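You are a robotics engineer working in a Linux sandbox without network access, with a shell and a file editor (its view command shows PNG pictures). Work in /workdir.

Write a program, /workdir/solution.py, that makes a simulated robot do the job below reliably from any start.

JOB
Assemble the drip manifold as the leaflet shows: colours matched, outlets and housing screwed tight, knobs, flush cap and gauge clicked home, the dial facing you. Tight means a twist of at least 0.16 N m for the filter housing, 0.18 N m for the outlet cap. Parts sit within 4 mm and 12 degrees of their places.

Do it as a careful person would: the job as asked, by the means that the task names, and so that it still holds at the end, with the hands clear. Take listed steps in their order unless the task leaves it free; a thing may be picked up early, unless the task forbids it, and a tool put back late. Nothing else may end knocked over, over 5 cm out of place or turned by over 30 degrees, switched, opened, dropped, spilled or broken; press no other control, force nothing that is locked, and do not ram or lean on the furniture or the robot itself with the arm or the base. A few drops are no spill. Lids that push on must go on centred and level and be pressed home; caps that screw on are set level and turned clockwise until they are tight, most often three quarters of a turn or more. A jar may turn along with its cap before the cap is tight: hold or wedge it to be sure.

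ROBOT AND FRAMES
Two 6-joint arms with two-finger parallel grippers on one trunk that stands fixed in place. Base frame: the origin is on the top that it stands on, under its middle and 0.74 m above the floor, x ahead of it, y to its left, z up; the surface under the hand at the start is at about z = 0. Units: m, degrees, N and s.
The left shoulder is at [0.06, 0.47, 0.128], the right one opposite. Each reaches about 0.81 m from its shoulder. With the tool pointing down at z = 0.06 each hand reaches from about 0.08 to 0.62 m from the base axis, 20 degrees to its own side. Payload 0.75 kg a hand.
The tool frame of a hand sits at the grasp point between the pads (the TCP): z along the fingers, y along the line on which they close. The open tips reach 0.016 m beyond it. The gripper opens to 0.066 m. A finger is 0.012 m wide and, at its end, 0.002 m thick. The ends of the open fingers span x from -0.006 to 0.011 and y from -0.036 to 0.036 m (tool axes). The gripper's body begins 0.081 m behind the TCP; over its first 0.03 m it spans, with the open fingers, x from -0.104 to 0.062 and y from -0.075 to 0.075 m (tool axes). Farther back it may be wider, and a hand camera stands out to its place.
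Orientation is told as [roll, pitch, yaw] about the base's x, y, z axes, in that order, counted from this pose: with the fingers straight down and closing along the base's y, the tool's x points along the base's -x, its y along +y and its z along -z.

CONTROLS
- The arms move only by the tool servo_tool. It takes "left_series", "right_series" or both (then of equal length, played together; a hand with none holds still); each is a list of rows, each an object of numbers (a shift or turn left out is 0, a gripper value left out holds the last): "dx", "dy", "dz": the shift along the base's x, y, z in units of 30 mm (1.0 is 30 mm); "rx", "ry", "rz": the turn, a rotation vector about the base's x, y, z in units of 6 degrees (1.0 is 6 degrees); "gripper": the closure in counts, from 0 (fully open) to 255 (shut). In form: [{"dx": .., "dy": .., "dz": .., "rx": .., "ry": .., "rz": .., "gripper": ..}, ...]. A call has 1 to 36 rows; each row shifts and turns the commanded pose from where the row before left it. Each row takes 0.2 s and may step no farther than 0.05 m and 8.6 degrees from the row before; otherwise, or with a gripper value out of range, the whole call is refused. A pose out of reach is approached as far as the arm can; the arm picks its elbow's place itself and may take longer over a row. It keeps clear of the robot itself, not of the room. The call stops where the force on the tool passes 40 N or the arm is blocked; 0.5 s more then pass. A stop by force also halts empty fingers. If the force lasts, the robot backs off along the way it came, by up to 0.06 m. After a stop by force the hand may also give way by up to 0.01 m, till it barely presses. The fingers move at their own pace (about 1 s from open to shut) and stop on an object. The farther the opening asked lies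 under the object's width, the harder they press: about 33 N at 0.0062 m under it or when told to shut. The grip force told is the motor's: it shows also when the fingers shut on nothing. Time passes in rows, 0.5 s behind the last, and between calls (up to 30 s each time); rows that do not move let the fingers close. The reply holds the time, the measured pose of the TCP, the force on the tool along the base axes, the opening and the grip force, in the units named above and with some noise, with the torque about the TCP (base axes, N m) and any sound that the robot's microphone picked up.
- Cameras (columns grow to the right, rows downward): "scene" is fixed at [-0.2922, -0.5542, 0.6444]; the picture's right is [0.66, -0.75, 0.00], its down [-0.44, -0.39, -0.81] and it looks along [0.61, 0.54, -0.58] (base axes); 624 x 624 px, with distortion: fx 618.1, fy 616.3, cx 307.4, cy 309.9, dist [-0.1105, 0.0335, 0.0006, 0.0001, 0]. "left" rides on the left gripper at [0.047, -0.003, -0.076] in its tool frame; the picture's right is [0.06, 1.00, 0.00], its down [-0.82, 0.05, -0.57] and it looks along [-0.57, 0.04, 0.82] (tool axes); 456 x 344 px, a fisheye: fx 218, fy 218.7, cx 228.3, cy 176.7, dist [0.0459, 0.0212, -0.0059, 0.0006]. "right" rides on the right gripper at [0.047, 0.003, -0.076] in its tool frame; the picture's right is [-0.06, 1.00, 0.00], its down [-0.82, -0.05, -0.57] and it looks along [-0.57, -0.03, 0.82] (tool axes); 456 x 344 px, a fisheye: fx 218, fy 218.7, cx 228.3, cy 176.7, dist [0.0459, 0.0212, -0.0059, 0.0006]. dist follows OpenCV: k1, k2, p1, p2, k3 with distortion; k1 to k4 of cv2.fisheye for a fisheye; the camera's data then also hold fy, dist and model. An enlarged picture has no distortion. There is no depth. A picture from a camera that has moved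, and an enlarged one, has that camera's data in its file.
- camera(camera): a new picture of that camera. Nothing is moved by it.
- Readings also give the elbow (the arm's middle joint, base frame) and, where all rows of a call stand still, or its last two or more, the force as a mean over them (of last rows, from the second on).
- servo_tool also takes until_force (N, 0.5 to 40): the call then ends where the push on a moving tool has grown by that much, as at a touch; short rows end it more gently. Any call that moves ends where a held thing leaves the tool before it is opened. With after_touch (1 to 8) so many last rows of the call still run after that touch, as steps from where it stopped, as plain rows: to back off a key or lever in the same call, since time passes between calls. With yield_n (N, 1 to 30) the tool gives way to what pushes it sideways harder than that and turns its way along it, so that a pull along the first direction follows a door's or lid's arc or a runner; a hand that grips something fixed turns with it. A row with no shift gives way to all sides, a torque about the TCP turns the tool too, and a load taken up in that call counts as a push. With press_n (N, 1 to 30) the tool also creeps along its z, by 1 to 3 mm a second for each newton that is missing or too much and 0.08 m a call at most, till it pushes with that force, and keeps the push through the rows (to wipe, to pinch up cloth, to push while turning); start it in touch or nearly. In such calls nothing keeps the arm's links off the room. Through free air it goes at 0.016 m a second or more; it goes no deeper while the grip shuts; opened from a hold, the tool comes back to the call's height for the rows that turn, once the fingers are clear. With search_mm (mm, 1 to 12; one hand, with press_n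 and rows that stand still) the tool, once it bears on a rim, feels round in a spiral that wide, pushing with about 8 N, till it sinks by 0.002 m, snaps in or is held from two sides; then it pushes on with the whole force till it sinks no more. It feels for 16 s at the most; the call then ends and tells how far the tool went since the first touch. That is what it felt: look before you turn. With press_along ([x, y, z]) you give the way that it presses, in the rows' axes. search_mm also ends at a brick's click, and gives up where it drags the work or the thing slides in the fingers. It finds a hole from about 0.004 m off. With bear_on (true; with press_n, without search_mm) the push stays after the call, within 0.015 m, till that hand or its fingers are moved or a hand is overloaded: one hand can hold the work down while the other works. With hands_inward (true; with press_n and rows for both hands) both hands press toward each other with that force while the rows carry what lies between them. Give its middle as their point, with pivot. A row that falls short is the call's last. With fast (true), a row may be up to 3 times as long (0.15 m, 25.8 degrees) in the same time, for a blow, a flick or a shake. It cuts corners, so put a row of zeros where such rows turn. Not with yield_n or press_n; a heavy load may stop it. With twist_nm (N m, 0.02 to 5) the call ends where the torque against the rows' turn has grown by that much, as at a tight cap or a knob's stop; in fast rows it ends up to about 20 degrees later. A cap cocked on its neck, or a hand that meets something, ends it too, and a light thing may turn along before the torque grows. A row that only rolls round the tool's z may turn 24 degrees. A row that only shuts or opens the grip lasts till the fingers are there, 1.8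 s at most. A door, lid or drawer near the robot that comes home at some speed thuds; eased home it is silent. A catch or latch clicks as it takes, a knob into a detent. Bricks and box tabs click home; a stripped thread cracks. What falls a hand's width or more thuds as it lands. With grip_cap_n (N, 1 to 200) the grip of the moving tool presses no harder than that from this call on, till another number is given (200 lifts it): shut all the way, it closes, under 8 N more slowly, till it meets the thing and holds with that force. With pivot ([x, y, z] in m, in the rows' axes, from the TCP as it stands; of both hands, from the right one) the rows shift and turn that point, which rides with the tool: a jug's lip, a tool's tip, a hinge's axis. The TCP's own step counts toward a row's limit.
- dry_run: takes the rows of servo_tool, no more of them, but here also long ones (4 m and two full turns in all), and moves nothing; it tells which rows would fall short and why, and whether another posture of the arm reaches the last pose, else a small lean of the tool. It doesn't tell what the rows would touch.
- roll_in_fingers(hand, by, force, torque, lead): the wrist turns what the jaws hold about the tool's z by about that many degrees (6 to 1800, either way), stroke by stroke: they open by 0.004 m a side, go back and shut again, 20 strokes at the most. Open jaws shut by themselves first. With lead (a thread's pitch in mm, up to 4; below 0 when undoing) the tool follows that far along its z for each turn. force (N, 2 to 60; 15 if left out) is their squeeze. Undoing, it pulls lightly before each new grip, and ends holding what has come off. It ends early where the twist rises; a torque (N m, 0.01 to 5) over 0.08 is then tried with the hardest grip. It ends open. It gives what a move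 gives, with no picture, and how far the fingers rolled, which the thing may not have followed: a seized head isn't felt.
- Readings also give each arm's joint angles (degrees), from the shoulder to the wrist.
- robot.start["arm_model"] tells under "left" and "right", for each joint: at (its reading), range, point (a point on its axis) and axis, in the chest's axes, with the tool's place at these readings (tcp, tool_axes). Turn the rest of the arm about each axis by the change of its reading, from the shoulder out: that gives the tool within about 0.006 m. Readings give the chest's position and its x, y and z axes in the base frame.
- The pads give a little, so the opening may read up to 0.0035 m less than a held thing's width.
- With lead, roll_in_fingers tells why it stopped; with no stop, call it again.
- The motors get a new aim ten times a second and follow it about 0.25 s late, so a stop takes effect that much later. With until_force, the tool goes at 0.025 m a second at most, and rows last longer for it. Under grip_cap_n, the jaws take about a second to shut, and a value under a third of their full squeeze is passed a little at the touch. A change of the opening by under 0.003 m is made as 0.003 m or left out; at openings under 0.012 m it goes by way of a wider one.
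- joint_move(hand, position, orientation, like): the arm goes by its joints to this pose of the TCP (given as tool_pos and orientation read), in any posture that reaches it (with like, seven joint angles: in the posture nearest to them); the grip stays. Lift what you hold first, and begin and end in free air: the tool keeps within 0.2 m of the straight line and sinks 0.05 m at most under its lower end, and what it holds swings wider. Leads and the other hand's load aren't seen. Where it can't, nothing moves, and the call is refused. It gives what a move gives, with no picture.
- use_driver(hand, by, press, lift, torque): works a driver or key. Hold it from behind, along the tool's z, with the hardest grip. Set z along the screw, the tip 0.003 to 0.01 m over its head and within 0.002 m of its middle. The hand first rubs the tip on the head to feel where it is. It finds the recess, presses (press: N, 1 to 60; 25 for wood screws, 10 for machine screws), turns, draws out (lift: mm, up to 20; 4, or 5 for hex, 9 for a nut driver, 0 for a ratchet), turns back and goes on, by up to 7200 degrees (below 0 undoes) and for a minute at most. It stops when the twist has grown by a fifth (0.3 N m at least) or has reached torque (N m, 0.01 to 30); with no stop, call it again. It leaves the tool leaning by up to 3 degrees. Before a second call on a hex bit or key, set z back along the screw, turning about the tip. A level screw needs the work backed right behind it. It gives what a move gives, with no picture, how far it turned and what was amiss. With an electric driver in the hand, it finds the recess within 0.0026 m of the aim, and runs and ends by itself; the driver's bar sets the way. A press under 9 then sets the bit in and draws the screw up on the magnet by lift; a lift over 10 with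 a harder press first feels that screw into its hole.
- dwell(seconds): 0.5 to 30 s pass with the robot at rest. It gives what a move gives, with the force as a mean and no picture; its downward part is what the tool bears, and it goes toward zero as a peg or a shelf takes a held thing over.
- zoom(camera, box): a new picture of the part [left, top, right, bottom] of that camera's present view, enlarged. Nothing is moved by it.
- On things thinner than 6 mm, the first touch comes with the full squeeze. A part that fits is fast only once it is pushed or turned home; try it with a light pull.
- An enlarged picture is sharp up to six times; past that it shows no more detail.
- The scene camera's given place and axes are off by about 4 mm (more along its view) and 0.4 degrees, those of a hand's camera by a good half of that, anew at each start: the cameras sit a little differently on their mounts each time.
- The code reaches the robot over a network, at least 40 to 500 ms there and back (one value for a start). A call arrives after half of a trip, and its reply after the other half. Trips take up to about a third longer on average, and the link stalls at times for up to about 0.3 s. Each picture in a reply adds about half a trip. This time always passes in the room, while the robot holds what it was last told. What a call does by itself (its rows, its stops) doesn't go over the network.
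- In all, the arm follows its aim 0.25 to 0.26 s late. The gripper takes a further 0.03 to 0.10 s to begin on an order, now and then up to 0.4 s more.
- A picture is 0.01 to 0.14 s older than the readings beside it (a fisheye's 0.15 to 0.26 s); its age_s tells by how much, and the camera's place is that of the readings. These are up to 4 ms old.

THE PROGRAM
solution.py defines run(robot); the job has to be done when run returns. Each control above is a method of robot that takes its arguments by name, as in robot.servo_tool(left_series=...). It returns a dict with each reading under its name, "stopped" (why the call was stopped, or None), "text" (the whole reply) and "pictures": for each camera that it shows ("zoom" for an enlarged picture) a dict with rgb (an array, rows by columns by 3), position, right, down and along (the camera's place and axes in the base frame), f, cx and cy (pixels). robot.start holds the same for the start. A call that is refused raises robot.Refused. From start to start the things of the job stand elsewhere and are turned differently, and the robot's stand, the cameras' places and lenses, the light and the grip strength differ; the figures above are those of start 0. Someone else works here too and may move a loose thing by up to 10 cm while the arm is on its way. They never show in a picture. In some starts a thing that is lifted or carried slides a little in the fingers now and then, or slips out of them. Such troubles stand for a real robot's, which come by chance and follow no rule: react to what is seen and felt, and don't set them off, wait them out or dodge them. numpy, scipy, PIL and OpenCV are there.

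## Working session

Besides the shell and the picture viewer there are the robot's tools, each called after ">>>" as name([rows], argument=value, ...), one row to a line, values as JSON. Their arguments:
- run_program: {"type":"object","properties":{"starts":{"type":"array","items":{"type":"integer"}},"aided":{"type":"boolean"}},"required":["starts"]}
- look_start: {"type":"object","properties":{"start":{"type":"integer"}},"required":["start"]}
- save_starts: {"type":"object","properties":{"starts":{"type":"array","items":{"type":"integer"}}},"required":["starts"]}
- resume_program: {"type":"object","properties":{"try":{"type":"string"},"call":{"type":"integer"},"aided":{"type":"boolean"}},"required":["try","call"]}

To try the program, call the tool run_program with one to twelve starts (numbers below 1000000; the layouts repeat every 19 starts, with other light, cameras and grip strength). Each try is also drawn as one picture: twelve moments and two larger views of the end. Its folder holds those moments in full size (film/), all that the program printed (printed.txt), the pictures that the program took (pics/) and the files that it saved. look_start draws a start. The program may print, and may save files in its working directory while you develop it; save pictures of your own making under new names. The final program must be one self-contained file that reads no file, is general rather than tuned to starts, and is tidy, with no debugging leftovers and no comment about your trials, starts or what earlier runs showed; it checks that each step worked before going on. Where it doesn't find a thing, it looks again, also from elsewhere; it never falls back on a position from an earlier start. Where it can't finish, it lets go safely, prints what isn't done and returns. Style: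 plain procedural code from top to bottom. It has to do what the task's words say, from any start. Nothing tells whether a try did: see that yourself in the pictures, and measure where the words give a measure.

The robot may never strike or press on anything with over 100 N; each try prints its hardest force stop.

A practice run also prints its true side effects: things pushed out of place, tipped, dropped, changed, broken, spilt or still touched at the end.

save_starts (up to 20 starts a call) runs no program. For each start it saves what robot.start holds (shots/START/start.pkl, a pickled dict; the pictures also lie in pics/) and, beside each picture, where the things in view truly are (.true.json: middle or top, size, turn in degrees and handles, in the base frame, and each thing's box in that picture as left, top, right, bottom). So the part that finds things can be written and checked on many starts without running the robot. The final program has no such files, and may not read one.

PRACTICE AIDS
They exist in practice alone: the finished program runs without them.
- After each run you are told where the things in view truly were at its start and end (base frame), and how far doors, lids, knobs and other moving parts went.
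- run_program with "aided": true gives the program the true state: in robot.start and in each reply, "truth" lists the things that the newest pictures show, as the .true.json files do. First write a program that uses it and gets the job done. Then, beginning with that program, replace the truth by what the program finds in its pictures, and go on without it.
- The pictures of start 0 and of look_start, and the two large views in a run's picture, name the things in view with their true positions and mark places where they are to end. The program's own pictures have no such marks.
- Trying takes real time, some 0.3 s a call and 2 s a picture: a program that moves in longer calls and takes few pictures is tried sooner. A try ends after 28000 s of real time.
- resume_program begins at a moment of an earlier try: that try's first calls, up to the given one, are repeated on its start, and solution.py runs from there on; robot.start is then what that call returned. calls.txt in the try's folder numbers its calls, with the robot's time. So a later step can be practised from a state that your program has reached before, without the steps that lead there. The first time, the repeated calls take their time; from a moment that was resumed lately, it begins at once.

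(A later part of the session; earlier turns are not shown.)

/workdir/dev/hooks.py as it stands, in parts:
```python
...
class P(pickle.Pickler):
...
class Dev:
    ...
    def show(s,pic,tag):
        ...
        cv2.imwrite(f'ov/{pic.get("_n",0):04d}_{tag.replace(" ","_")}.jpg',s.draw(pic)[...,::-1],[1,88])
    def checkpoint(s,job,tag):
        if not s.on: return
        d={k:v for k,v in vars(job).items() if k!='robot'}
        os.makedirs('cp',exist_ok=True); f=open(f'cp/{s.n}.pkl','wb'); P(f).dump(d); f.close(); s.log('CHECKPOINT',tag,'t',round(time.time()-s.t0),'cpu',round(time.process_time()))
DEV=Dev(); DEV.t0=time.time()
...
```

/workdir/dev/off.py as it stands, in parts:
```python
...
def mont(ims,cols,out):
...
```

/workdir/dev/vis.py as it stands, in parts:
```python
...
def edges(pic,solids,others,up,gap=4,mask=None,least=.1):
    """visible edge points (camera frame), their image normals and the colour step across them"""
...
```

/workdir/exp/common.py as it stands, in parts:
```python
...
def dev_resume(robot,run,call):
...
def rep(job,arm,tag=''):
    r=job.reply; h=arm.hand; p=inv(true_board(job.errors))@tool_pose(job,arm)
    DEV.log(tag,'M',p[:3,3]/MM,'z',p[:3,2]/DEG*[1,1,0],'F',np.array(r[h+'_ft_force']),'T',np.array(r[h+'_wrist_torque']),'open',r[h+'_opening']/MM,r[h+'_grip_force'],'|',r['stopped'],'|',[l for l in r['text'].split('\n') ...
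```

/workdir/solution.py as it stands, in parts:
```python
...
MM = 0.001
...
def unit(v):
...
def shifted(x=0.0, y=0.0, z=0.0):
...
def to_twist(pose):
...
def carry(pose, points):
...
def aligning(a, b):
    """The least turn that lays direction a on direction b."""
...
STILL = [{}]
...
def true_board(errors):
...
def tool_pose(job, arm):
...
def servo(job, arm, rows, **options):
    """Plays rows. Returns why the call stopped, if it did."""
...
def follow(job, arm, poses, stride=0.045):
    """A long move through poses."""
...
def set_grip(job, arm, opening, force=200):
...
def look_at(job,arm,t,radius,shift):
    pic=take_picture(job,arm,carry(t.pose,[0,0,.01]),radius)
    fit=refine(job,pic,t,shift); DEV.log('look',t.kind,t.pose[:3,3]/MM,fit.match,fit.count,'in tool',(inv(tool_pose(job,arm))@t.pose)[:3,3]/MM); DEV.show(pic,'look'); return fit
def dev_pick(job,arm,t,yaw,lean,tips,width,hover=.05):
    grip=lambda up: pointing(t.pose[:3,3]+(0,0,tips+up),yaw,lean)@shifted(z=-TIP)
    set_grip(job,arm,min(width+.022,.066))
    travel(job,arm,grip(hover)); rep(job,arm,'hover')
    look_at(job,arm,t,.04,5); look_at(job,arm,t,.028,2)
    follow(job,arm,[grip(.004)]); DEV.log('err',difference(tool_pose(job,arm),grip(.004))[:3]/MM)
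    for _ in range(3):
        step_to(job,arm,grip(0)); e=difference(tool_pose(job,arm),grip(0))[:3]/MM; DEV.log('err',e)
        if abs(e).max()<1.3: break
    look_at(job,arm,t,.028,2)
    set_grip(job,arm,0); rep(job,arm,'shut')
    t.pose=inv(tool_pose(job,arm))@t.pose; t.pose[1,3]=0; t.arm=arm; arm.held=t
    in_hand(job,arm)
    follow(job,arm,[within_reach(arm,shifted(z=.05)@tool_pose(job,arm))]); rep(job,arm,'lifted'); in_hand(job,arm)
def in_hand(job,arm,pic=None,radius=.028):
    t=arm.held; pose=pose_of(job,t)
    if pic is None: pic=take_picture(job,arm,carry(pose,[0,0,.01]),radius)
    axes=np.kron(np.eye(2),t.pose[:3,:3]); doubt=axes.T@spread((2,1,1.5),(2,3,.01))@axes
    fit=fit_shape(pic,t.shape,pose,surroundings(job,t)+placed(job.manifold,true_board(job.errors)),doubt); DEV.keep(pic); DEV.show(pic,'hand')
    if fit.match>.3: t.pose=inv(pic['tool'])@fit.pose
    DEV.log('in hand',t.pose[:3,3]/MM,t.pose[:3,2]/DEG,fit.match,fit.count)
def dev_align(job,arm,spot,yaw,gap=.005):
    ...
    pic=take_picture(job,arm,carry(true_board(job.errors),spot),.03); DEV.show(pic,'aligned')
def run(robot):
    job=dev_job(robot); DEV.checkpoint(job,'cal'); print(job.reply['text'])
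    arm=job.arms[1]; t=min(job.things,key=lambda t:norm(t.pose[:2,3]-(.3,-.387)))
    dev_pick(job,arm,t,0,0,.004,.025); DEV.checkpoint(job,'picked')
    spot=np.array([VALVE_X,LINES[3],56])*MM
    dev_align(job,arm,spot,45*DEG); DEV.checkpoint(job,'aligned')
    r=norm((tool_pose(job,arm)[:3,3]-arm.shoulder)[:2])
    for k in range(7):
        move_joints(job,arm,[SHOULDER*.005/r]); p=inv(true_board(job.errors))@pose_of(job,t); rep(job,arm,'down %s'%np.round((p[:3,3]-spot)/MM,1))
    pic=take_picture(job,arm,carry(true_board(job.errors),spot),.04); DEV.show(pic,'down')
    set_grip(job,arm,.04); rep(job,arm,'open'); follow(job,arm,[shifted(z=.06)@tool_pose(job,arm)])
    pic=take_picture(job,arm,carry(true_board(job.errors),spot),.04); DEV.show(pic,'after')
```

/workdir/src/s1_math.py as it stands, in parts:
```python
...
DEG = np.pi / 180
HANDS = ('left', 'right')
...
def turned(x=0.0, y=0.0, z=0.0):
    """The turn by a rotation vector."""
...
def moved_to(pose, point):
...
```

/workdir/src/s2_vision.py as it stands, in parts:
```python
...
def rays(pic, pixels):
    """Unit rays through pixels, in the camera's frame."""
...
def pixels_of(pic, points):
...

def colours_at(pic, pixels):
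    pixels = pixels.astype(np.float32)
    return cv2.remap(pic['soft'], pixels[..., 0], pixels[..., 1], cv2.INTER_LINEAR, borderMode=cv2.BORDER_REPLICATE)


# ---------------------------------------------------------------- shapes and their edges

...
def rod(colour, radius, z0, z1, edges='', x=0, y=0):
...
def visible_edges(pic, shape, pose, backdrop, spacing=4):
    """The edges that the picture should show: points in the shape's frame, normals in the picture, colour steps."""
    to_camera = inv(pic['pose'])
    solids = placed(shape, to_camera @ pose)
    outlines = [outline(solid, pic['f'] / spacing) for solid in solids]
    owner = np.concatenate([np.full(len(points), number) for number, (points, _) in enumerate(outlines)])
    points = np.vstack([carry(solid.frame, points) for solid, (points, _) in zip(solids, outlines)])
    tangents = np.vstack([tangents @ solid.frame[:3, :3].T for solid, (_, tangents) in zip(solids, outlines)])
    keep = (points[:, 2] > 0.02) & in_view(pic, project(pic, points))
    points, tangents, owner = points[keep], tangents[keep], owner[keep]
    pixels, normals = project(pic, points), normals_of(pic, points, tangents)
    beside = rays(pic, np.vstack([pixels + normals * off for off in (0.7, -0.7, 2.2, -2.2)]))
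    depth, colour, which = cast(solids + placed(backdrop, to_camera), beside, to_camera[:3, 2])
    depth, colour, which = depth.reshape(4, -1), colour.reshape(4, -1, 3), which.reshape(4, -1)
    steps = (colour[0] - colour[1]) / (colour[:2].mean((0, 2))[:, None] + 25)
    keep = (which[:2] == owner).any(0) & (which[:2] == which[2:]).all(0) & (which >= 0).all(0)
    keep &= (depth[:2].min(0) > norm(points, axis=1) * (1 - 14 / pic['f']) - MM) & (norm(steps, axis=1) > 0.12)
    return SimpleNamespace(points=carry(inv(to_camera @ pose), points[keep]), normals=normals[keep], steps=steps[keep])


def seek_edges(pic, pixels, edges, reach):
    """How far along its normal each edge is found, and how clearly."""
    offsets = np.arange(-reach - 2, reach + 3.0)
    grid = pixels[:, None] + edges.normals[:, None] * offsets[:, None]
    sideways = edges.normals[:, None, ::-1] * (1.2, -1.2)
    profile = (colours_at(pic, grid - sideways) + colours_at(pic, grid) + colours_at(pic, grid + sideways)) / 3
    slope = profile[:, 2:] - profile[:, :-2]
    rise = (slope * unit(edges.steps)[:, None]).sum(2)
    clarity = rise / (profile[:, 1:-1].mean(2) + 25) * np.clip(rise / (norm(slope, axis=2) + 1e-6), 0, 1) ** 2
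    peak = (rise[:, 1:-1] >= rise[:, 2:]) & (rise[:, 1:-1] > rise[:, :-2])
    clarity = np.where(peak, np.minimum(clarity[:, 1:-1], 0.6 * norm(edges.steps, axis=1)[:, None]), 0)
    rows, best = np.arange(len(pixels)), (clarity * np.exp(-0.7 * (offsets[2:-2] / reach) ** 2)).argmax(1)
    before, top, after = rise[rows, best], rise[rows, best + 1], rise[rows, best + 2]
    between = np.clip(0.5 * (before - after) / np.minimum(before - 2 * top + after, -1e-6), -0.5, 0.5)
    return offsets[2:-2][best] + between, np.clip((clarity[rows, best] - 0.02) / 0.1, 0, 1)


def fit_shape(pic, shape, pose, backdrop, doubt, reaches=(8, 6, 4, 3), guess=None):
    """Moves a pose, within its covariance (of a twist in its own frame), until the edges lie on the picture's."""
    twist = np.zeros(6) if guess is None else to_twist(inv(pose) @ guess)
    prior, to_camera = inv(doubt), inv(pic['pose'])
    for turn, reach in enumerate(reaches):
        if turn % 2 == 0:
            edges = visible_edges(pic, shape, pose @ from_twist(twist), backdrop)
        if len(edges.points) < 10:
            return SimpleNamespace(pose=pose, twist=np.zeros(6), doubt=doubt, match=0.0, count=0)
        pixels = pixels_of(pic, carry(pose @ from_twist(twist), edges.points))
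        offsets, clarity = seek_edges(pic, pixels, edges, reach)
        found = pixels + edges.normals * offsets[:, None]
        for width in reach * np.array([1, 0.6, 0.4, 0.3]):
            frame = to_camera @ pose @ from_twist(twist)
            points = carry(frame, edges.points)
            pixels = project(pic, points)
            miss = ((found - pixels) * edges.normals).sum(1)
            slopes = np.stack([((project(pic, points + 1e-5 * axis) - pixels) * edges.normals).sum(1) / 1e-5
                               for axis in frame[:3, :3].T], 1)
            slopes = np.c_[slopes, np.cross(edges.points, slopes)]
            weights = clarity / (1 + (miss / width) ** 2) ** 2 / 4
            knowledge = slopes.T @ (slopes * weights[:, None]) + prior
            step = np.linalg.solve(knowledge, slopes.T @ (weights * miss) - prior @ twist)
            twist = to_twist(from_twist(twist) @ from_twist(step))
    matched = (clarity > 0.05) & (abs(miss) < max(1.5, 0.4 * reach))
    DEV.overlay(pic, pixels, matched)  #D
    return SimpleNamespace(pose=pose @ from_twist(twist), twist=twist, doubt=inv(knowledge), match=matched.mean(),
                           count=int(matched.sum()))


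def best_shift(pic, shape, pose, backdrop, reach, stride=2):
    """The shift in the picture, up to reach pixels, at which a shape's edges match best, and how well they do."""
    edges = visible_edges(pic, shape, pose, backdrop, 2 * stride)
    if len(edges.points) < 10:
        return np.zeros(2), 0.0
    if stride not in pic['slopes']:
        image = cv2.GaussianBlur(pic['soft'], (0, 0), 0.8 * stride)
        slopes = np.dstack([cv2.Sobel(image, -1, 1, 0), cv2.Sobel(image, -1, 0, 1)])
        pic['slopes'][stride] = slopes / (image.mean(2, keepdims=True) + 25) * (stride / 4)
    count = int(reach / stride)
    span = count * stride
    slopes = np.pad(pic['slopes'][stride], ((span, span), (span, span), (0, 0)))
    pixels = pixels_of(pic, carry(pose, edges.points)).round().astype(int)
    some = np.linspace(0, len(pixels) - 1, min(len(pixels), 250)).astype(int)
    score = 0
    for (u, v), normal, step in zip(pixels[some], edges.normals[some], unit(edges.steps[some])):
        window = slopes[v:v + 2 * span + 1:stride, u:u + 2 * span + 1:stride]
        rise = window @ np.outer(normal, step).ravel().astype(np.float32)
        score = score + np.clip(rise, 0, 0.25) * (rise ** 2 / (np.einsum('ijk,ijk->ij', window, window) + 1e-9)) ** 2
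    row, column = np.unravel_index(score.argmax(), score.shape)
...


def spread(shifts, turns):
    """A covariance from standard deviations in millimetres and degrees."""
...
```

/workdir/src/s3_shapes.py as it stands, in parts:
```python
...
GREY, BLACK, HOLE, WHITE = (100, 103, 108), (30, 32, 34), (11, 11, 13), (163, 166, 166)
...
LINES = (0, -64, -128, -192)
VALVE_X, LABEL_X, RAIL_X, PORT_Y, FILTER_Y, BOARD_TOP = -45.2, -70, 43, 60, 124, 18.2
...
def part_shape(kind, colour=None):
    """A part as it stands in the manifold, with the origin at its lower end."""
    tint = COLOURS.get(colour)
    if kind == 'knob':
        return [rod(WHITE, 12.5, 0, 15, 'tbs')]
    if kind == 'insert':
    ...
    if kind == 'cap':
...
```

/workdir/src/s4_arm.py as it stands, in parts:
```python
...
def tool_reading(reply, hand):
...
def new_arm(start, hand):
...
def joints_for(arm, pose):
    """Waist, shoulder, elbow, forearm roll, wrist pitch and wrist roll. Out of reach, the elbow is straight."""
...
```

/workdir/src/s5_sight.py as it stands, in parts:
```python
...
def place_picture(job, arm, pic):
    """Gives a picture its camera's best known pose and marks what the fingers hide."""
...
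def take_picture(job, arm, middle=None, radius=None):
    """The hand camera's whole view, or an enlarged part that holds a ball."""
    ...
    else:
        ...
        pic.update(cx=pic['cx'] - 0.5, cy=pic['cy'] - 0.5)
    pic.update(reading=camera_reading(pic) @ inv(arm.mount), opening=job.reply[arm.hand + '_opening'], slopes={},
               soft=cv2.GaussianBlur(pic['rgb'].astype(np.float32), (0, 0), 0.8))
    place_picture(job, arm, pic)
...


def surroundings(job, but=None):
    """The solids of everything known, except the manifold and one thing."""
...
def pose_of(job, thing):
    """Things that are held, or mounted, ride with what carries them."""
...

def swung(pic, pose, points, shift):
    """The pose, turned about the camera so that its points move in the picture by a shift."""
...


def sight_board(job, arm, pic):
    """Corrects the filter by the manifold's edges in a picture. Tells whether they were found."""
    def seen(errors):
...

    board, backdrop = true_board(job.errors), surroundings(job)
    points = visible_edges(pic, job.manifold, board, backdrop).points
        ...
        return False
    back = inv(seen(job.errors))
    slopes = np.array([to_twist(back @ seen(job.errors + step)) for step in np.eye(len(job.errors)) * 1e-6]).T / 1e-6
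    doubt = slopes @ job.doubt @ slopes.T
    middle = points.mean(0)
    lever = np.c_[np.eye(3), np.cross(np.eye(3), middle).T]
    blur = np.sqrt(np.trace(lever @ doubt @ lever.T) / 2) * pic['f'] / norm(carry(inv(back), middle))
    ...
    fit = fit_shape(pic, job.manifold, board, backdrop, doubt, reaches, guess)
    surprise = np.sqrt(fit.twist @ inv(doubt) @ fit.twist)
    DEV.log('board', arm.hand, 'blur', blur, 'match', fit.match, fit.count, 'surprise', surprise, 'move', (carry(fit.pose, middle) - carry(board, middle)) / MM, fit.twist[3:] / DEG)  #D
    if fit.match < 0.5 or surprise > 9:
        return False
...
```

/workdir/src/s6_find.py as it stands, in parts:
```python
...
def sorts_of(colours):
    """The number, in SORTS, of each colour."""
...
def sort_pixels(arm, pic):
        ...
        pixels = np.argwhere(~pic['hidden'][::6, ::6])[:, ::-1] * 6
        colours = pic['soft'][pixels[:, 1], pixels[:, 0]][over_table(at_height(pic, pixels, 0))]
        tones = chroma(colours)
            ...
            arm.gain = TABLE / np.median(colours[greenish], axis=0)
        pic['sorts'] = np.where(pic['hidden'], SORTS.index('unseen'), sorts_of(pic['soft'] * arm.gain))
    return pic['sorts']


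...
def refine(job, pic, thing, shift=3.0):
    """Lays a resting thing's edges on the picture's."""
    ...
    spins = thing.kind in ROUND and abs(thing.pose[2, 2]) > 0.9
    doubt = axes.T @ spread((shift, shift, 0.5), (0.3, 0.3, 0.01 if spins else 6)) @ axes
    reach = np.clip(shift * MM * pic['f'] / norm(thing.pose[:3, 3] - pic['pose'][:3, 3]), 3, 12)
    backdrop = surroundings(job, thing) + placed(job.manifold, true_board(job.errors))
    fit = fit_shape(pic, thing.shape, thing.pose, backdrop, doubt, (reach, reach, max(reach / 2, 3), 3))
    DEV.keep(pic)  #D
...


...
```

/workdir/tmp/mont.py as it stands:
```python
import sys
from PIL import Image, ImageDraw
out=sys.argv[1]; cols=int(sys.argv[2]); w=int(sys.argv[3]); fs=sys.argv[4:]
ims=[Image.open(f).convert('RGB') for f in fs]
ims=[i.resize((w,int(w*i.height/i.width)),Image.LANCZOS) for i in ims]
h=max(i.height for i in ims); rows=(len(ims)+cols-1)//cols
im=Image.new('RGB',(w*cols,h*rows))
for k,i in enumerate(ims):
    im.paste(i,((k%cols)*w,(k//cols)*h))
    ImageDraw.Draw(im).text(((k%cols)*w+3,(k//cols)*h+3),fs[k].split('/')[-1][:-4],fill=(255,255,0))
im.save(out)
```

View /workdir/tmp/a.png

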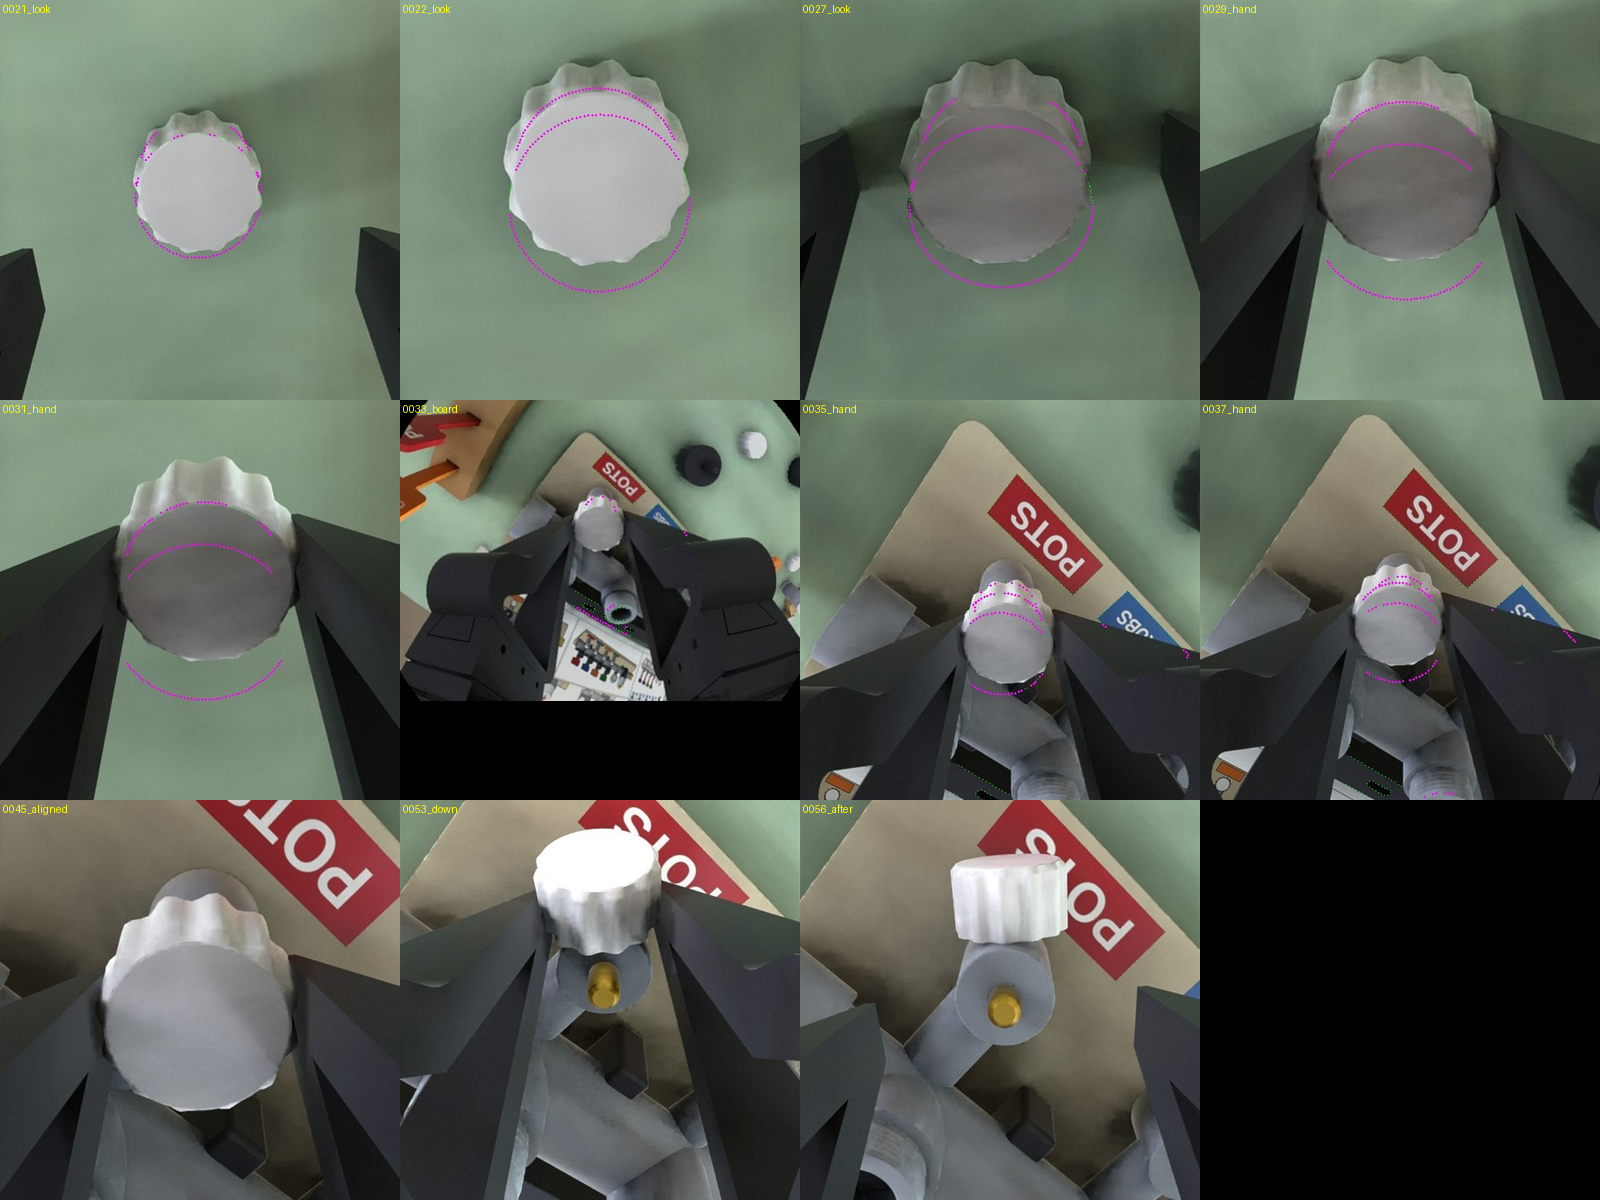

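```bash
cd /workdir && cat > dev/lg.py <<'EOF'
from off import *
def load(run):
    f=open(glob.glob(f'/workdir/runs/{run}*/log.pkl')[0],'rb'); L=[]
    while True:
        try: L.append(pickle.load(f))
        except EOFError: return L
def arms_of():
    st=pickle.load(open('/workdir/shots/0/start.pkl','rb')); return {h:new_arm(st,h) for h in HANDS}
def commands(L,h):
    """integrate rows; yields (n,name,kw,reply,command pose)"""
    c=tool_reading(L[0][2],h)
    for n,(name,kw,r) in enumerate(L):
        for row in kw.get(h+'_series',[]):
            c=moved_to(turned(*[row.get(k,0)*6*DEG for k in('rx','ry','rz')])@c,c[:3,3]+[row.get(k,0)*.03 for k in('dx','dy','dz')])
        yield n,name,kw,r,c
EOF
python - <<'EOF'
import sys; sys.path.insert(0,'dev')
from lg import *
L=load('015'); A=arms_of()['right']
for n,name,kw,r,c in commands(L,'right'):
    if name=='servo_tool' and n>=19:
        j=joints_for(A,tool_reading(r,'right')); jc=joints_for(A,c)
        print(n,r['clock'],len(kw['right_series']),'cmd',jc/DEG,'trail',(jc-j)/DEG)
EOF
```

```text
19 32.4 1 cmd [49.95 34.94 58.72 -1.4  86.77 97.09] trail [-0.52  0.87 -0.48  0.77 -0.33 -0.31]
20 36.9 19 cmd [ 18.97   2.7  122.19   0.24  55.12  14.69] trail [ 0.86  2.38 -0.18 -0.8  -1.57  0.95]
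23 39.0 3 cmd [ 20.99  10.19 126.26  -2.48  42.44  17.82] trail [ 0.98  3.09 -0.66 -1.35 -1.37  2.1 ]
24 40.4 3 cmd [ 20.37  11.49 125.08  -2.52  41.56  18.37] trail [ 0.42  2.79 -1.25 -1.25 -1.07  1.9 ]
25 41.7 3 cmd [ 20.23   9.23 126.22  -2.17  42.17  18.07] trail [ 0.37  1.21 -0.25 -0.93 -1.09  1.32]
26 43.0 3 cmd [ 20.15  11.53 126.55  -1.99  41.52  17.53] trail [ 0.38  2.92 -0.44 -1.12 -1.48  1.32]
28 44.7 1 cmd [ 20.15  11.53 126.55  -1.99  41.52  17.53] trail [ 0.53  2.91 -0.54 -0.98 -1.4   1.27]
30 46.5 3 cmd [ 20.16   1.92 121.6   -1.92  53.7   17.41] trail [ 0.5   0.53 -0.62 -1.09 -1.01  1.28]
32 50.4 14 cmd [46.66 28.5  82.76 -2.19 68.71 -1.74] trail [ 0.56  1.43 -0.38 -1.35 -0.84  1.06]
34 52.4 4 cmd [46.88 29.16 84.48 -2.28 65.2  -0.96] trail [ 0.36  1.28 -0.26 -1.03 -0.64  0.71]
36 54.4 4 cmd [46.75 29.56 85.22 -2.2  64.2  -1.51] trail [ 0.46  1.54 -0.3  -0.95 -1.01  0.98]
38 56.4 4 cmd [46.85 29.82 85.16 -2.16 63.82 -1.24] trail [ 0.84  1.7  -0.46 -1.27 -0.79  1.67]
39 57.9 4 cmd [47.22 29.98 84.99 -2.47 64.06 -0.57] trail [ 0.66  1.52  0.14 -1.32 -1.39  1.49]
40 59.5 4 cmd [47.04 29.8  85.61 -2.53 63.43 -0.72] trail [ 0.51  1.92 -0.65 -1.27 -0.99  1.4 ]
41 61.0 4 cmd [46.89 30.2  84.81 -2.47 63.84 -0.84] trail [ 0.31  1.22  0.11 -0.99 -1.04  0.95]
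42 62.5 4 cmd [46.69 29.5  85.58 -2.19 63.78 -1.29] trail [ 0.32  1.48  0.02 -1.04 -1.2   0.86]
43 64.1 4 cmd [46.69 29.75 85.48 -2.25 63.63 -1.38] trail [ 0.48  1.49 -0.12 -1.11 -0.95  0.92]
44 65.6 4 cmd [46.85 29.76 85.35 -2.31 63.88 -1.33] trail [ 0.57  1.7  -0.17 -1.06 -1.29  1.16]
46 67.1 2 cmd [46.85 30.45 85.34 -2.31 63.89 -1.33] trail [ 0.41  1.85 -0.43 -1.03 -0.98  1.08]
47 68.2 2 cmd [46.85 31.13 85.33 -2.31 63.91 -1.34] trail [ 0.44  2.43 -0.49 -1.13 -0.91  1.15]
48 69.4 2 cmd [46.85 31.82 85.31 -2.3  63.93 -1.34] trail [ 0.44  3.04 -0.45 -1.12 -0.98  1.15]
49 70.5 2 cmd [46.84 32.53 85.27 -2.3  63.95 -1.34] trail [ 0.45  3.43 -0.36 -1.1  -1.07  1.15]
50 71.7 2 cmd [46.84 33.23 85.23 -2.3  63.97 -1.35] trail [ 0.47  2.27 -0.38 -1.1  -1.1   1.17]
51 72.8 2 cmd [46.84 33.93 85.21 -2.29 63.99 -1.35] trail [ 0.48  2.73 -0.53 -0.96 -1.12  1.13]
52 74.0 2 cmd [46.84 34.62 85.18 -2.29 64.01 -1.35] trail [ 0.44  2.53 -0.46 -0.9  -1.19  1.06]
54 75.5 1 cmd [46.84 34.62 85.18 -2.29 64.01 -1.35] trail [ 0.36  1.61 -0.58 -0.98 -0.57  1.1 ]
55 76.8 3 cmd [46.84 27.86 78.67 -2.21 74.58 -1.73] trail [ 0.36 -0.72 -0.78 -1.01 -0.54  0.77]
```

```bash
cd /workdir && df -h . | tail -1; du -sh runs; ls runs/015_start0/pics | grep -v json | tr '\n' ' '; ls -la runs/015_start0; head -c 600 runs/015_start0/calls.txt; cat runs/015_start0/pics/$(ls runs/015_start0/pics | grep zoom.json | head -1)
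```

```text
/dev/vda        252G  2.2G   80G   3% /
393M	runs
000_left.png 000_right.png 000_scene.png 003_left.png 006_left.png 008_left.png 011_left.png 015_right.png 017_right.png 020_right.png 022_right.png 026_zoom.png 027_zoom.png 034_zoom.png 036_zoom.png 038_zoom.png 041_right.png 043_zoom.png 045_zoom.png 055_zoom.png 065_zoom.png 068_zoom.png total 1296
drwxr-xr-x  6 agent agent    4096 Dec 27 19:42 .
drwxr-xr-x 24 agent agent    4096 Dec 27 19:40 ..
-rw-r--r--  1 agent agent    1066 Jan  1  1970 calls.txt
drwxr-xr-x  2 agent agent    4096 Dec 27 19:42 cp
-rw-r--r--  1 agent agent    4950 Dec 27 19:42 dev.txt
drwxr-xr-x  2 agent agent    4096 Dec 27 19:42 film
-rw-r--r--  1 agent agent 1138407 Jan  1  1970 film.png
-rw-r--r--  1 agent agent   92219 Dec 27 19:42 log.pkl
drwxr-xr-x  2 agent agent    4096 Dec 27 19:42 ov
drwxr-xr-x  2 agent agent    4096 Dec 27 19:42 pics
-rw-r--r--  1 agent agent     764 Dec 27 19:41 printed.txt
-rw-r--r--  1 agent agent   49371 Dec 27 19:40 solution.py
1 2.6 s servo_tool
2 4.1 s servo_tool
3 4.3 s camera
4 7.7 s servo_tool
5 7.9 s camera
6 10.4 s servo_tool
7 10.7 s camera
8 14.2 s servo_tool
9 14.5 s camera
10 17.4 s servo_tool
11 20.1 s servo_tool
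12 20.4 s camera
13 24.0 s servo_tool
14 24.3 s camera
15 26.8 s servo_tool
16 27.1 s camera
17 30.6 s servo_tool
18 30.9 s camera
19 32.4 s servo_tool
20 36.9 s servo_tool
21 37.2 s zoom
22 37.5 s zoom
23 39.0 s servo_tool
24 40.4 s servo_tool
25 41.7 s servo_tool
26 43.0 s servo_tool
27 43.3 s zoom
28 44.7 s servo_tool
29 45.0 s zoom
30 46.5 s servo_tool
31 46.8 s zoom
32 50.4 s servo_tool
33 5{"position": [0.2557, -0.3882, 0.1464], "right": [-0.0071, 0.9998, 0.0175], "down": [0.8155, -0.0044, 0.5787], "along": [0.5787, 0.0184, -0.8153], "f": 803.2, "cx": 228.3, "cy": 452.9, "age_s": 0.186}
```

```bash
cd /workdir && python - <<'EOF'
s=open('src/s2_vision.py').read()
a=s.index("def colours_at"); b=s.index("# ---------------------------------------------------------------- shapes and their edges")
s=s[:a]+'''def softened(pic, stride=1):
    """The picture, blurred for reading it at every so many pixels."""
    if stride not in pic['soft']:
        pic['soft'][stride] = cv2.GaussianBlur(pic['rgb'].astype(np.float32), (0, 0), 0.8 * stride)
    return pic['soft'][stride]


def colours_at(pic, pixels, stride=1):
    u, v = np.moveaxis(pixels.astype(np.float32), -1, 0)
    return cv2.remap(softened(pic, stride), u, v, cv2.INTER_LINEAR, borderMode=cv2.BORDER_REPLICATE)


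def contrast(step, mean):
    """A step of colour as one of brightness and two of hue. Shadows hardly change the hue, so it counts for more."""
    return step / (mean + 20) @ np.array([[1 / 3, 2.1, -1.2], [1 / 3, -2.1, -1.2], [1 / 3, 0, 2.4]], np.float32)


def along_step(found, wanted):
    """How much of a contrast is the wanted one. A slight step of brightness may be reversed by a shadow."""
    parts = found * unit(wanted)
    reversible = (abs(wanted[..., 0]) < 0.5) & (parts[..., 0] < 0)
    return parts.sum(-1) - 1.7 * parts[..., 0] * reversible


'''+s[b:]
s=s.replace("steps = (colour[0] - colour[1]) / (colour[:2].mean((0, 2))[:, None] + 25)","steps = contrast(colour[0] - colour[1], colour[:2].mean(0))")
a=s.index("def seek_edges"); b=s.index("def fit_shape")
s=s[:a]+'''def seek_edges(pic, pixels, edges, reach):
    """How far along its normal each edge is found, and how clearly."""
    stride = int(np.ceil(reach / 8))
    offsets = np.arange(-np.ceil(reach / stride) - 2, np.ceil(reach / stride) + 3) * stride
    grid = pixels[:, None] + edges.normals[:, None] * offsets[:, None]
    sideways = edges.normals[:, None, ::-1] * (1.2, -1.2) * stride
    profile = sum(colours_at(pic, grid + side * sideways, stride) for side in (-1, 0, 1)) / 3
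    slope = contrast(profile[:, 2:] - profile[:, :-2], profile[:, 1:-1])
    clarity = along_step(slope, edges.steps[:, None])
    rise = clarity * (profile[:, 1:-1].mean(2) + 20)
    clarity = clarity * np.clip(clarity / (norm(slope, axis=2) + 1e-6), 0, 1) ** 2
    peak = (rise[:, 1:-1] >= rise[:, 2:]) & (rise[:, 1:-1] > rise[:, :-2])
    clarity = np.where(peak, np.minimum(clarity[:, 1:-1], 0.6 * norm(edges.steps, axis=1)[:, None]), 0)
    rows, best = np.arange(len(pixels)), (clarity * np.exp(-0.7 * (offsets[2:-2] / reach) ** 2)).argmax(1)
    before, top, after = rise[rows, best], rise[rows, best + 1], rise[rows, best + 2]
    between = np.clip(0.5 * (before - after) / np.minimum(before - 2 * top + after, -1e-6), -0.5, 0.5)
    return offsets[2:-2][best] + between * stride, np.clip((clarity[rows, best] - 0.025) / 0.1, 0, 1)


'''+s[b:]
a=s.index("    if stride not in pic['slopes']:"); b=s.index("    count = int(reach / stride)")
s=s[:a]+'''    image = softened(pic, stride)
    slopes = np.dstack([contrast(cv2.Sobel(image, -1, *order), image) for order in ((1, 0), (0, 1))]) * (stride / 4)
'''+s[b:]
s=s.replace("np.pad(pic['slopes'][stride],","np.pad(slopes,")
s=s.replace('''    for (u, v), normal, step in zip(pixels[some], edges.normals[some], unit(edges.steps[some])):
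        window = slopes[v:v + 2 * span + 1:stride, u:u + 2 * span + 1:stride]
        rise = window @ np.outer(normal, step).ravel().astype(np.float32)
''','''    for (u, v), normal, step in zip(pixels[some], edges.normals[some], edges.steps[some]):
        window = slopes[v:v + 2 * span + 1:stride, u:u + 2 * span + 1:stride]
        rise = along_step(window[..., :3] * normal[0] + window[..., 3:] * normal[1], step)
''')
open('src/s2_vision.py','w').write(s)
s=open('src/s5_sight.py').read()
s=s.replace('''opening=job.reply[arm.hand + '_opening'], slopes={},
               soft=cv2.GaussianBlur(pic['rgb'].astype(np.float32), (0, 0), 0.8))''','''opening=job.reply[arm.hand + '_opening'], soft={})''')
open('src/s5_sight.py','w').write(s)
s=open('src/s6_find.py').read()
s=s.replace("pic['soft'][pixels","softened(pic)[pixels").replace("sorts_of(pic['soft']","sorts_of(softened(pic)")
open('src/s6_find.py','w').write(s)
s=open('dev/hooks.py').read()
s=s.replace("    def checkpoint(","""    def case(s,job,arm,pic,tag,**kw):
        if not s.on: return
        d={k:v for k,v in vars(job).items() if k!='robot'}; p={k:v for k,v in pic.items() if k not in('sorts','_ovs','_ov','hidden')}; p['soft']={}
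        os.makedirs('cases',exist_ok=True); f=open(f'cases/{pic.get("_n",0):04d}_{tag.replace(" ","_")}.pkl','wb'); P(f).dump((d,arm,p,kw)); f.close()
    def checkpoint(""")
open('dev/hooks.py','w').write(s)
open('dev/off.py','a').write('''def case(f):
    d,arm,pic,kw=pickle.load(open(f,'rb')); job=SimpleNamespace(**d); place_picture(job,arm,pic); return job,arm,pic,kw
def verbose(): DEV.log=lambda *a: print(*[np.round(x,2) if isinstance(x,(float,np.ndarray)) else x for x in a])
''')
EOF
python build.py dev solution.py && python dev/t1.py
```

```text
1 [1, 0, 0, 1, 1, 1, 1, 1, 1, 1, 1, 1, 1, 1] t 0.7 board err [ 1.92 -6.37] -0.4345834340254102 sd [1.4  1.35]
   dq [-0.93 -0.06 -0.42  0.17 -2.4   1.86] base [-0.08  0.08  0.14] mount [1.75 3.04 2.7 ] [-0.26 -0.12 -0.09] sd [0.72 1.13 1.28]
   dq [-1.53 -0.12 -0.1   1.39  1.39  4.71] base [ 0.09 -0.09 -0.05] mount [ 0.62  1.35 -0.49] [-0.06 -0.01  0.03] sd [0.64 0.96 1.02]
3 [1, 1, 1, 1, 1, 1, 1, 1, 1, 0, 1, 1, 1, 1] t 0.8 board err [ 0.81 -3.66] -0.06346358506167583 sd [1.19 1.25]
   dq [ 2.36 -0.23 -0.34 -6.32  1.14  0.12] base [0.14 0.38 0.09] mount [-1.02  1.14  4.86] [-0.14 -0.09 -0.04] sd [0.66 1.02 1.09]
   dq [ 1.5   0.04  0.1  -4.14 -0.94  0.35] base [-0.13 -0.38  1.41] mount [-2.37 -0.97 -4.21] [-0.19 -0.03  0.01] sd [0.65 0.98 1.07]
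6 [1, 1, 1, 1, 1, 1, 1, 1, 1, 1, 1, 1, 1, 1] t 0.8 board err [ 0.29 -4.43] -0.6858805518118546 sd [1.16 1.21]
   dq [-0.53  0.19 -0.33 -0.59 -1.56  0.5 ] base [-0.02 -0.22  0.58] mount [ 1.94  0.27 -1.69] [0.05 0.1  0.05] sd [0.64 0.98 1.05]
   dq [-0.44  0.27 -0.4  -1.13  2.03  4.47] base [ 0.03  0.21 -0.02] mount [-0.15  1.12  0.14] [-0.27 -0.06  0.  ] sd [0.67 1.01 1.07]
9 [0, 0, 0, 1, 1, 1, 1, 1, 1, 0, 1, 1, 1, 1] t 0.7 board err [-0.72  0.04] -0.42080228828206556 sd [1.52 1.46]
   dq [-1.67  0.56 -0.19  4.38 -1.29 -0.51] base [-0.05 -0.26 -1.04] mount [1.19 2.35 3.45] [-0.09 -0.06 -0.06] sd [0.75 1.12 1.27]
   dq [-0.62  0.01 -0.28  0.91  1.55  2.62] base [0.07 0.25 0.89] mount [0.47 0.54 0.1 ] [ 0.02 -0.02  0.  ] sd [0.65 1.02 1.1 ]
13 [1, 1, 0, 1, 1, 1, 1, 1, 1, 0, 1, 1, 1, 1] t 0.7 board err [ 3.87 -1.98] -0.025709330791145343 sd [1.23 1.32]
   dq [ 1.2   0.25 -0.34 -3.98 -1.11  0.9 ] base [0.06 0.22 0.28] mount [-0.59  1.19  2.04] [-0.1  -0.01  0.01] sd [0.69 1.07 1.16]
   dq [ 0.43  0.05 -0.21 -1.64 -0.99 -1.63] base [-0.05 -0.23  1.77] mount [-0.81  0.7  -2.49] [-0.07  0.   -0.  ] sd [0.65 1.01 1.1 ]
```

```bash
cd /workdir && python - <<'EOF'
s=open('src/s5_sight.py').read()
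a=s.index("def swung"); b=s.index("def sight_board")
s=s[:a]+s[b:]
a=s.index("    board, backdrop = true_board(job.errors), surroundings(job)"); b=s.index("    surprise = np.sqrt")
s=s[:a]+'''    back = inv(seen(job.errors))
    slopes = np.array([to_twist(back @ seen(job.errors + step)) for step in np.eye(len(job.errors)) * 1e-6]).T / 1e-6
    doubt = slopes @ job.doubt @ slopes.T
    fit = find_shape(pic, job.manifold, true_board(job.errors), surroundings(job), doubt)
'''+s[b:]
s=s.replace("'blur', blur, 'match'","'match'").replace("(carry(fit.pose, middle) - carry(board, middle)) / MM","(carry(fit.pose, fit.middle) - carry(true_board(job.errors), fit.middle)) / MM")
s=s.replace("if fit.match < 0.5 or surprise > 9:","if fit.match < 0.5 or fit.count < 45 or surprise > 9:")
open('src/s5_sight.py','w').write(s)
s=open('src/s2_vision.py').read()
s=s.replace("doubt=doubt, match=0.0, count=0)","doubt=doubt, match=0.0, count=0, middle=np.zeros(3))")
s=s.replace("count=int(matched.sum()))","count=int(matched.sum()), middle=edges.points.mean(0))")
s=s.replace("def spread(",'''def find_shape(pic, shape, pose, backdrop, doubt):
    """Fits a shape, after a search for it that is as wide as its covariance calls for."""
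    points = visible_edges(pic, shape, pose, backdrop).points
    guess, reaches = pose, (6, 4, 3, 3)
    if len(points) >= 10:
        lever = np.c_[np.eye(3), np.cross(np.eye(3), points.mean(0)).T]
        distance = norm(carry(pose, points.mean(0)) - pic['pose'][:3, 3])
        blur = np.sqrt(np.trace(lever @ doubt @ lever.T) / 2) * pic['f'] / distance
        if blur > 2.5:
            shift, _ = best_shift(pic, shape, pose, backdrop, min(4 * blur, 90), 2 if blur < 14 else 3)
            pixel = pixels_of(pic, carry(pose, points)).mean(0)
            guess = pic['pose'] @ aligning(rays(pic, pixel), rays(pic, pixel + shift)) @ inv(pic['pose']) @ pose
            reaches = (12, 8, 6, 5, 4, 3)
    return fit_shape(pic, shape, pose, backdrop, doubt, reaches, guess)


def spread(''')
open('src/s2_vision.py','w').write(s)
s=open('src/s6_find.py').read()
s=s.replace("    reach = np.clip(shift * MM * pic['f'] / norm(thing.pose[:3, 3] - pic['pose'][:3, 3]), 3, 12)\n","")
s=s.replace("fit = fit_shape(pic, thing.shape, thing.pose, backdrop, doubt, (reach, reach, max(reach / 2, 3), 3))","fit = find_shape(pic, thing.shape, thing.pose, backdrop, doubt)")
s=s.replace("spread((shift, shift, 0.5), (0.3, 0.3,","spread((shift, shift, 1.5), (0.7, 0.7,")
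open('src/s6_find.py','w').write(s)
s=open('src/s3_shapes.py').read()
s=s.replace("return [rod(WHITE, 12.5, 0, 15, 'tbs')]","return [rod(WHITE, 12.4, 0, 14, 'tbs'), rod(WHITE, 11.7, 14, 15, 't')]")
open('src/s3_shapes.py','w').write(s)
s=open('exp/e6.py').read()
s=s.replace("fit=refine(job,pic,t,shift);","DEV.case(job,arm,pic,'look '+t.kind,i=job.things.index(t)); fit=refine(job,pic,t,shift);")
s=s.replace("look_at(job,arm,t,.04,5); look_at(job,arm,t,.028,2)","look_at(job,arm,t,.055,5)").replace("look_at(job,arm,t,.028,2)","look_at(job,arm,t,.045,2)").replace("radius=.028","radius=.045")
s=s.replace("    fit=fit_shape(pic,t.shape","    DEV.case(job,arm,pic,'hand '+t.kind); fit=find_shape(pic,t.shape")
a=s.index("def run(robot)")
open('exp/skills.py','w').write(s[:a])
EOF
sed -i 's/job.things.index(t)/[x is t for x in job.things].index(True)/' exp/skills.py
cat > exp/e6.py <<'EOF'
def run(robot):
    job=dev_resume(robot,15,18)
    for t in job.things: t.shape=part_shape(t.kind,t.colour)
    arm=job.arms[1]; t=min(job.things,key=lambda t:norm(t.pose[:2,3]-(.3,-.387)))
    dev_pick(job,arm,t,-80*DEG,0,.003,.025); DEV.checkpoint(job,'picked')
    spot=np.array([VALVE_X,LINES[3],56])*MM
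    dev_align(job,arm,spot,45*DEG); DEV.checkpoint(job,'aligned')
    servo(job,arm,STILL*3,press_n=8,search_mm=4); p=inv(true_board(job.errors))@pose_of(job,t); rep(job,arm,'search %s'%np.round((p[:3,3]-spot)/MM,1))
    pic=take_picture(job,arm,carry(true_board(job.errors),spot),.04); DEV.show(pic,'down')
    servo(job,arm,STILL*10,press_n=18); p=inv(true_board(job.errors))@pose_of(job,t); rep(job,arm,'press %s'%np.round((p[:3,3]-spot)/MM,1))
    pic=take_picture(job,arm,carry(true_board(job.errors),spot),.04); DEV.show(pic,'down')
    set_grip(job,arm,.04); rep(job,arm,'open'); follow(job,arm,[shifted(z=.06)@tool_pose(job,arm)])
    pic=take_picture(job,arm,carry(true_board(job.errors),spot),.04); DEV.show(pic,'after')
EOF
sed -i "s/if not l.startswith(('left_','right_','chest','clock'))/if not l.startswith(('left_','right_','chest','clock','left joints','right joints'))/" exp/common.py
python build.py dev solution.py exp/common.py exp/skills.py exp/e6.py && python dev/t1.py | grep board
```

```text
1 [1, 1, 0, 1, 1, 1, 1, 1, 1, 1, 1, 1, 1, 1] t 0.8 board err [ 1.72 -6.24] -0.4057930028231324 sd [1.2  1.28]
3 [1, 1, 1, 1, 1, 1, 1, 1, 1, 1, 1, 1, 1, 1] t 0.8 board err [ 0.97 -3.33] -0.05630965437435892 sd [1.18 1.23]
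6 [1, 1, 1, 1, 1, 1, 1, 1, 1, 1, 1, 1, 1, 1] t 0.8 board err [ 0.29 -4.44] -0.68625482190308 sd [1.16 1.21]
9 [0, 1, 0, 1, 1, 1, 1, 1, 1, 0, 1, 1, 1, 1] t 0.8 board err [-0.5  -0.23] -0.44648643191269194 sd [1.26 1.37]
13 [1, 1, 0, 1, 1, 1, 1, 1, 1, 0, 1, 1, 1, 1] t 0.7 board err [ 3.87 -1.97] -0.02420697934789735 sd [1.23 1.32]
```

>>> resume_program(try="015_start0", call=18)

```text
start 0: the program ran to its end; ended at 76 s after 32 calls; force stops 0; side effects: none; picture: runs/016_start0/film.png
truly, at the start (base frame, m): drip manifold middle [0.393, -0.001, 0.039], turned -90.0 degrees; filter screen middle [0.238, 0.164, 0.029], turned 63.0 degrees; flow insert middle [0.109, -0.04, 0.013], turned -79.0 degrees; line marker middle [0.321, -0.298, 0.056], turned -89.0 degrees; flow insert middle [0.256, 0.053, 0.013], turned 61.0 degrees; line marker middle [0.413, -0.297, 0.056], turned -89.0 degrees; flow insert middle [0.17, -0.149, 0.013], turned 24.0 degrees; line marker middle [0.275, -0.299, 0.056], turned -89.0 degrees; flow insert middle [0.155, 0.226, 0.013], turned -161.0 degrees; line marker middle [0.367, -0.298, 0.056], turned -89.0 degrees; filter housing middle [0.459, 0.347, 0.025], turned -21.0 degrees; pressure gauge middle [0.264, 0.279, 0.01], turned -160.0 degrees; outlet cap middle [0.267, 0.444, 0.021], turned -105.0 degrees; valve knob middle [0.214, 0.109, 0.008], turned -3.0 degrees; outlet cap middle [0.357, 0.376, 0.021], turned -61.0 degrees; valve knob middle [0.3, -0.387, 0.008], turned 165.0 degrees
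truly, at the end (base frame, m): drip manifold middle [0.393, -0.001, 0.039], turned -90.0 degrees; filter screen middle [0.238, 0.164, 0.029], turned 63.0 degrees; flow insert middle [0.109, -0.04, 0.013], turned -79.0 degrees; line marker middle [0.321, -0.298, 0.056], turned -89.0 degrees; flow insert middle [0.256, 0.053, 0.013], turned 61.0 degrees; line marker middle [0.413, -0.297, 0.056], turned -89.0 degrees; flow insert middle [0.17, -0.149, 0.013], turned 24.0 degrees; line marker middle [0.275, -0.299, 0.056], turned -89.0 degrees; flow insert middle [0.155, 0.226, 0.013], turned -161.0 degrees; line marker middle [0.367, -0.298, 0.056], turned -89.0 degrees; filter housing middle [0.459, 0.347, 0.025], turned -21.0 degrees; flush cap middle [0.087, 0.297, 0.008], turned -177.0 degrees; pressure gauge middle [0.264, 0.279, 0.01], turned -160.0 degrees; outlet cap middle [0.267, 0.444, 0.021], turned -105.0 degrees; valve knob middle [0.214, 0.109, 0.008], turned -3.0 degrees; outlet cap middle [0.357, 0.376, 0.021], turned -61.0 degrees
```

```bash
cd /workdir && cat > v.sh <<'EOF'
#!/bin/bash
# v.sh run [skip] [cols] [width]
d=$(ls -d /workdir/runs/$1* | head -1)
grep -v ' step want' $d/dev.txt | cut -c1-${W:-300}
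python /workdir/tmp/mont.py /workdir/tmp/a.png ${3:-4} ${4:-340} $(ls $d/ov/* | tail -n +$((${2:-0}+1)) | head -${N:-16})
EOF
chmod +x v.sh; ./v.sh 016
```

```text
#20 hover M [-100.2  -409.59   72.63] z [ 0.25  0.18 -0.  ] F [0.1 0.1 6. ] T [-0.12  0.36  0.  ] open 46.90 0.10 | None | []
#21 look knob [ 294.17 -389.34   -0.06] 0.39 27 in tool [-0.39 -3.02 72.67]
#22 err [-2.6  -0.41  1.73]
#23 err [2.03 0.55 0.74]
#24 err [-0.28  0.53 -0.37]
#25 look knob [ 293.82 -389.1    -0.09] 0.48 60 in tool [-0.29 -0.06 18.66]
#26 shut M [-103.57 -410.03   18.61] z [-0.5  -0.06 -0.  ] F [ 3.1 -1.1  3.1] T [ 0.17 -0.25 -0.04] open 24.80 33.20 | None | []
#27 in hand [-0.72  1.01 17.97] [  1.28  -0.27 -57.28] 0.49 38
#28 lifted M [ -98.89 -408.41   71.94] z [ 0.23  0.27 -0.  ] F [ 0.8  0.6 -8.4] T [ 0.14 -0.39  0.06] open 24.80 32.90 | None | []
#29 in hand [-1.26  1.2  19.02] [ -1.44  -0.31 -57.28] 0.55 52
#29 CHECKPOINT picked t 57 cpu 0
#31 board right match 0.84 126 surprise 0.68 move [-0.32  0.46 -0.07] [ 0.01  0.   -0.01]
#33 board right match 0.89 175 surprise 1.56 move [-0.17  0.62  0.14] [ 0.05 -0.08 -0.03]
#33 in hand [-0.81  1.14 18.93] [ -2.33  -0.37 -57.25] 0.63 46
#34 align [-0.12  0.88  3.87] [ 0.21  0.32 57.29]
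#35 board right match 0.88 181 surprise 1.08 move [0.15 0.17 0.18] [ 0.03 -0.06  0.  ]
#35 in hand [-0.7   1.14 18.74] [ -2.87  -0.43 -57.22] 0.66 46
#36 align [-0.14 -0.73  6.45] [ 0.1  -0.13 57.3 ]
#37 align [ 2.31 -2.12  4.73] [-0.17 -0.32 57.29]
#38 align [-1.39  2.39  7.36] [ 0.01  0.08 57.3 ]
#39 align [-2.24 -0.77  3.86] [-0.16  0.23 57.3 ]
#40 align [ 2.18 -0.06  4.31] [ 0.17 -0.23 57.3 ]
#41 align [-0.68  1.29  6.18] [-0.07  0.01 57.3 ]
#42 align [ 1.42 -1.    4.58] [-0.21  0.11 57.3 ]
#43 CHECKPOINT aligned t 98 cpu 1
#44 search [ 0.6  1.2 -9.2] M [ -45.04 -192.7    65.53] z [ 2.46  1.84 -0.  ] F [-2.7 -3.6  1.6] T [ 0.24 -0.18  0.  ] open 24.80 32.90 | stopped in row 3 (right hand): it sank and bears again, or is held from two sides; the commanded pose is now the measured one | ['the right tool went since the fi
#46 press [  2.1   3.1 -11.6] M [ -43.8  -191.03   63.03] z [ 3.13  2.58 -0.  ] F [-5.7 -5.7 22.1] T [-0.48  0.55 -0.07] open 24.30 33.50 | None | []
#48 open M [ -43.3  -190.05   55.01] z [ 2.82  2.32 -0.  ] F [-1.9 -1.7  7.8] T [-0.27  0.19 -0.1 ] open 40.40 0.10 | None | []
```

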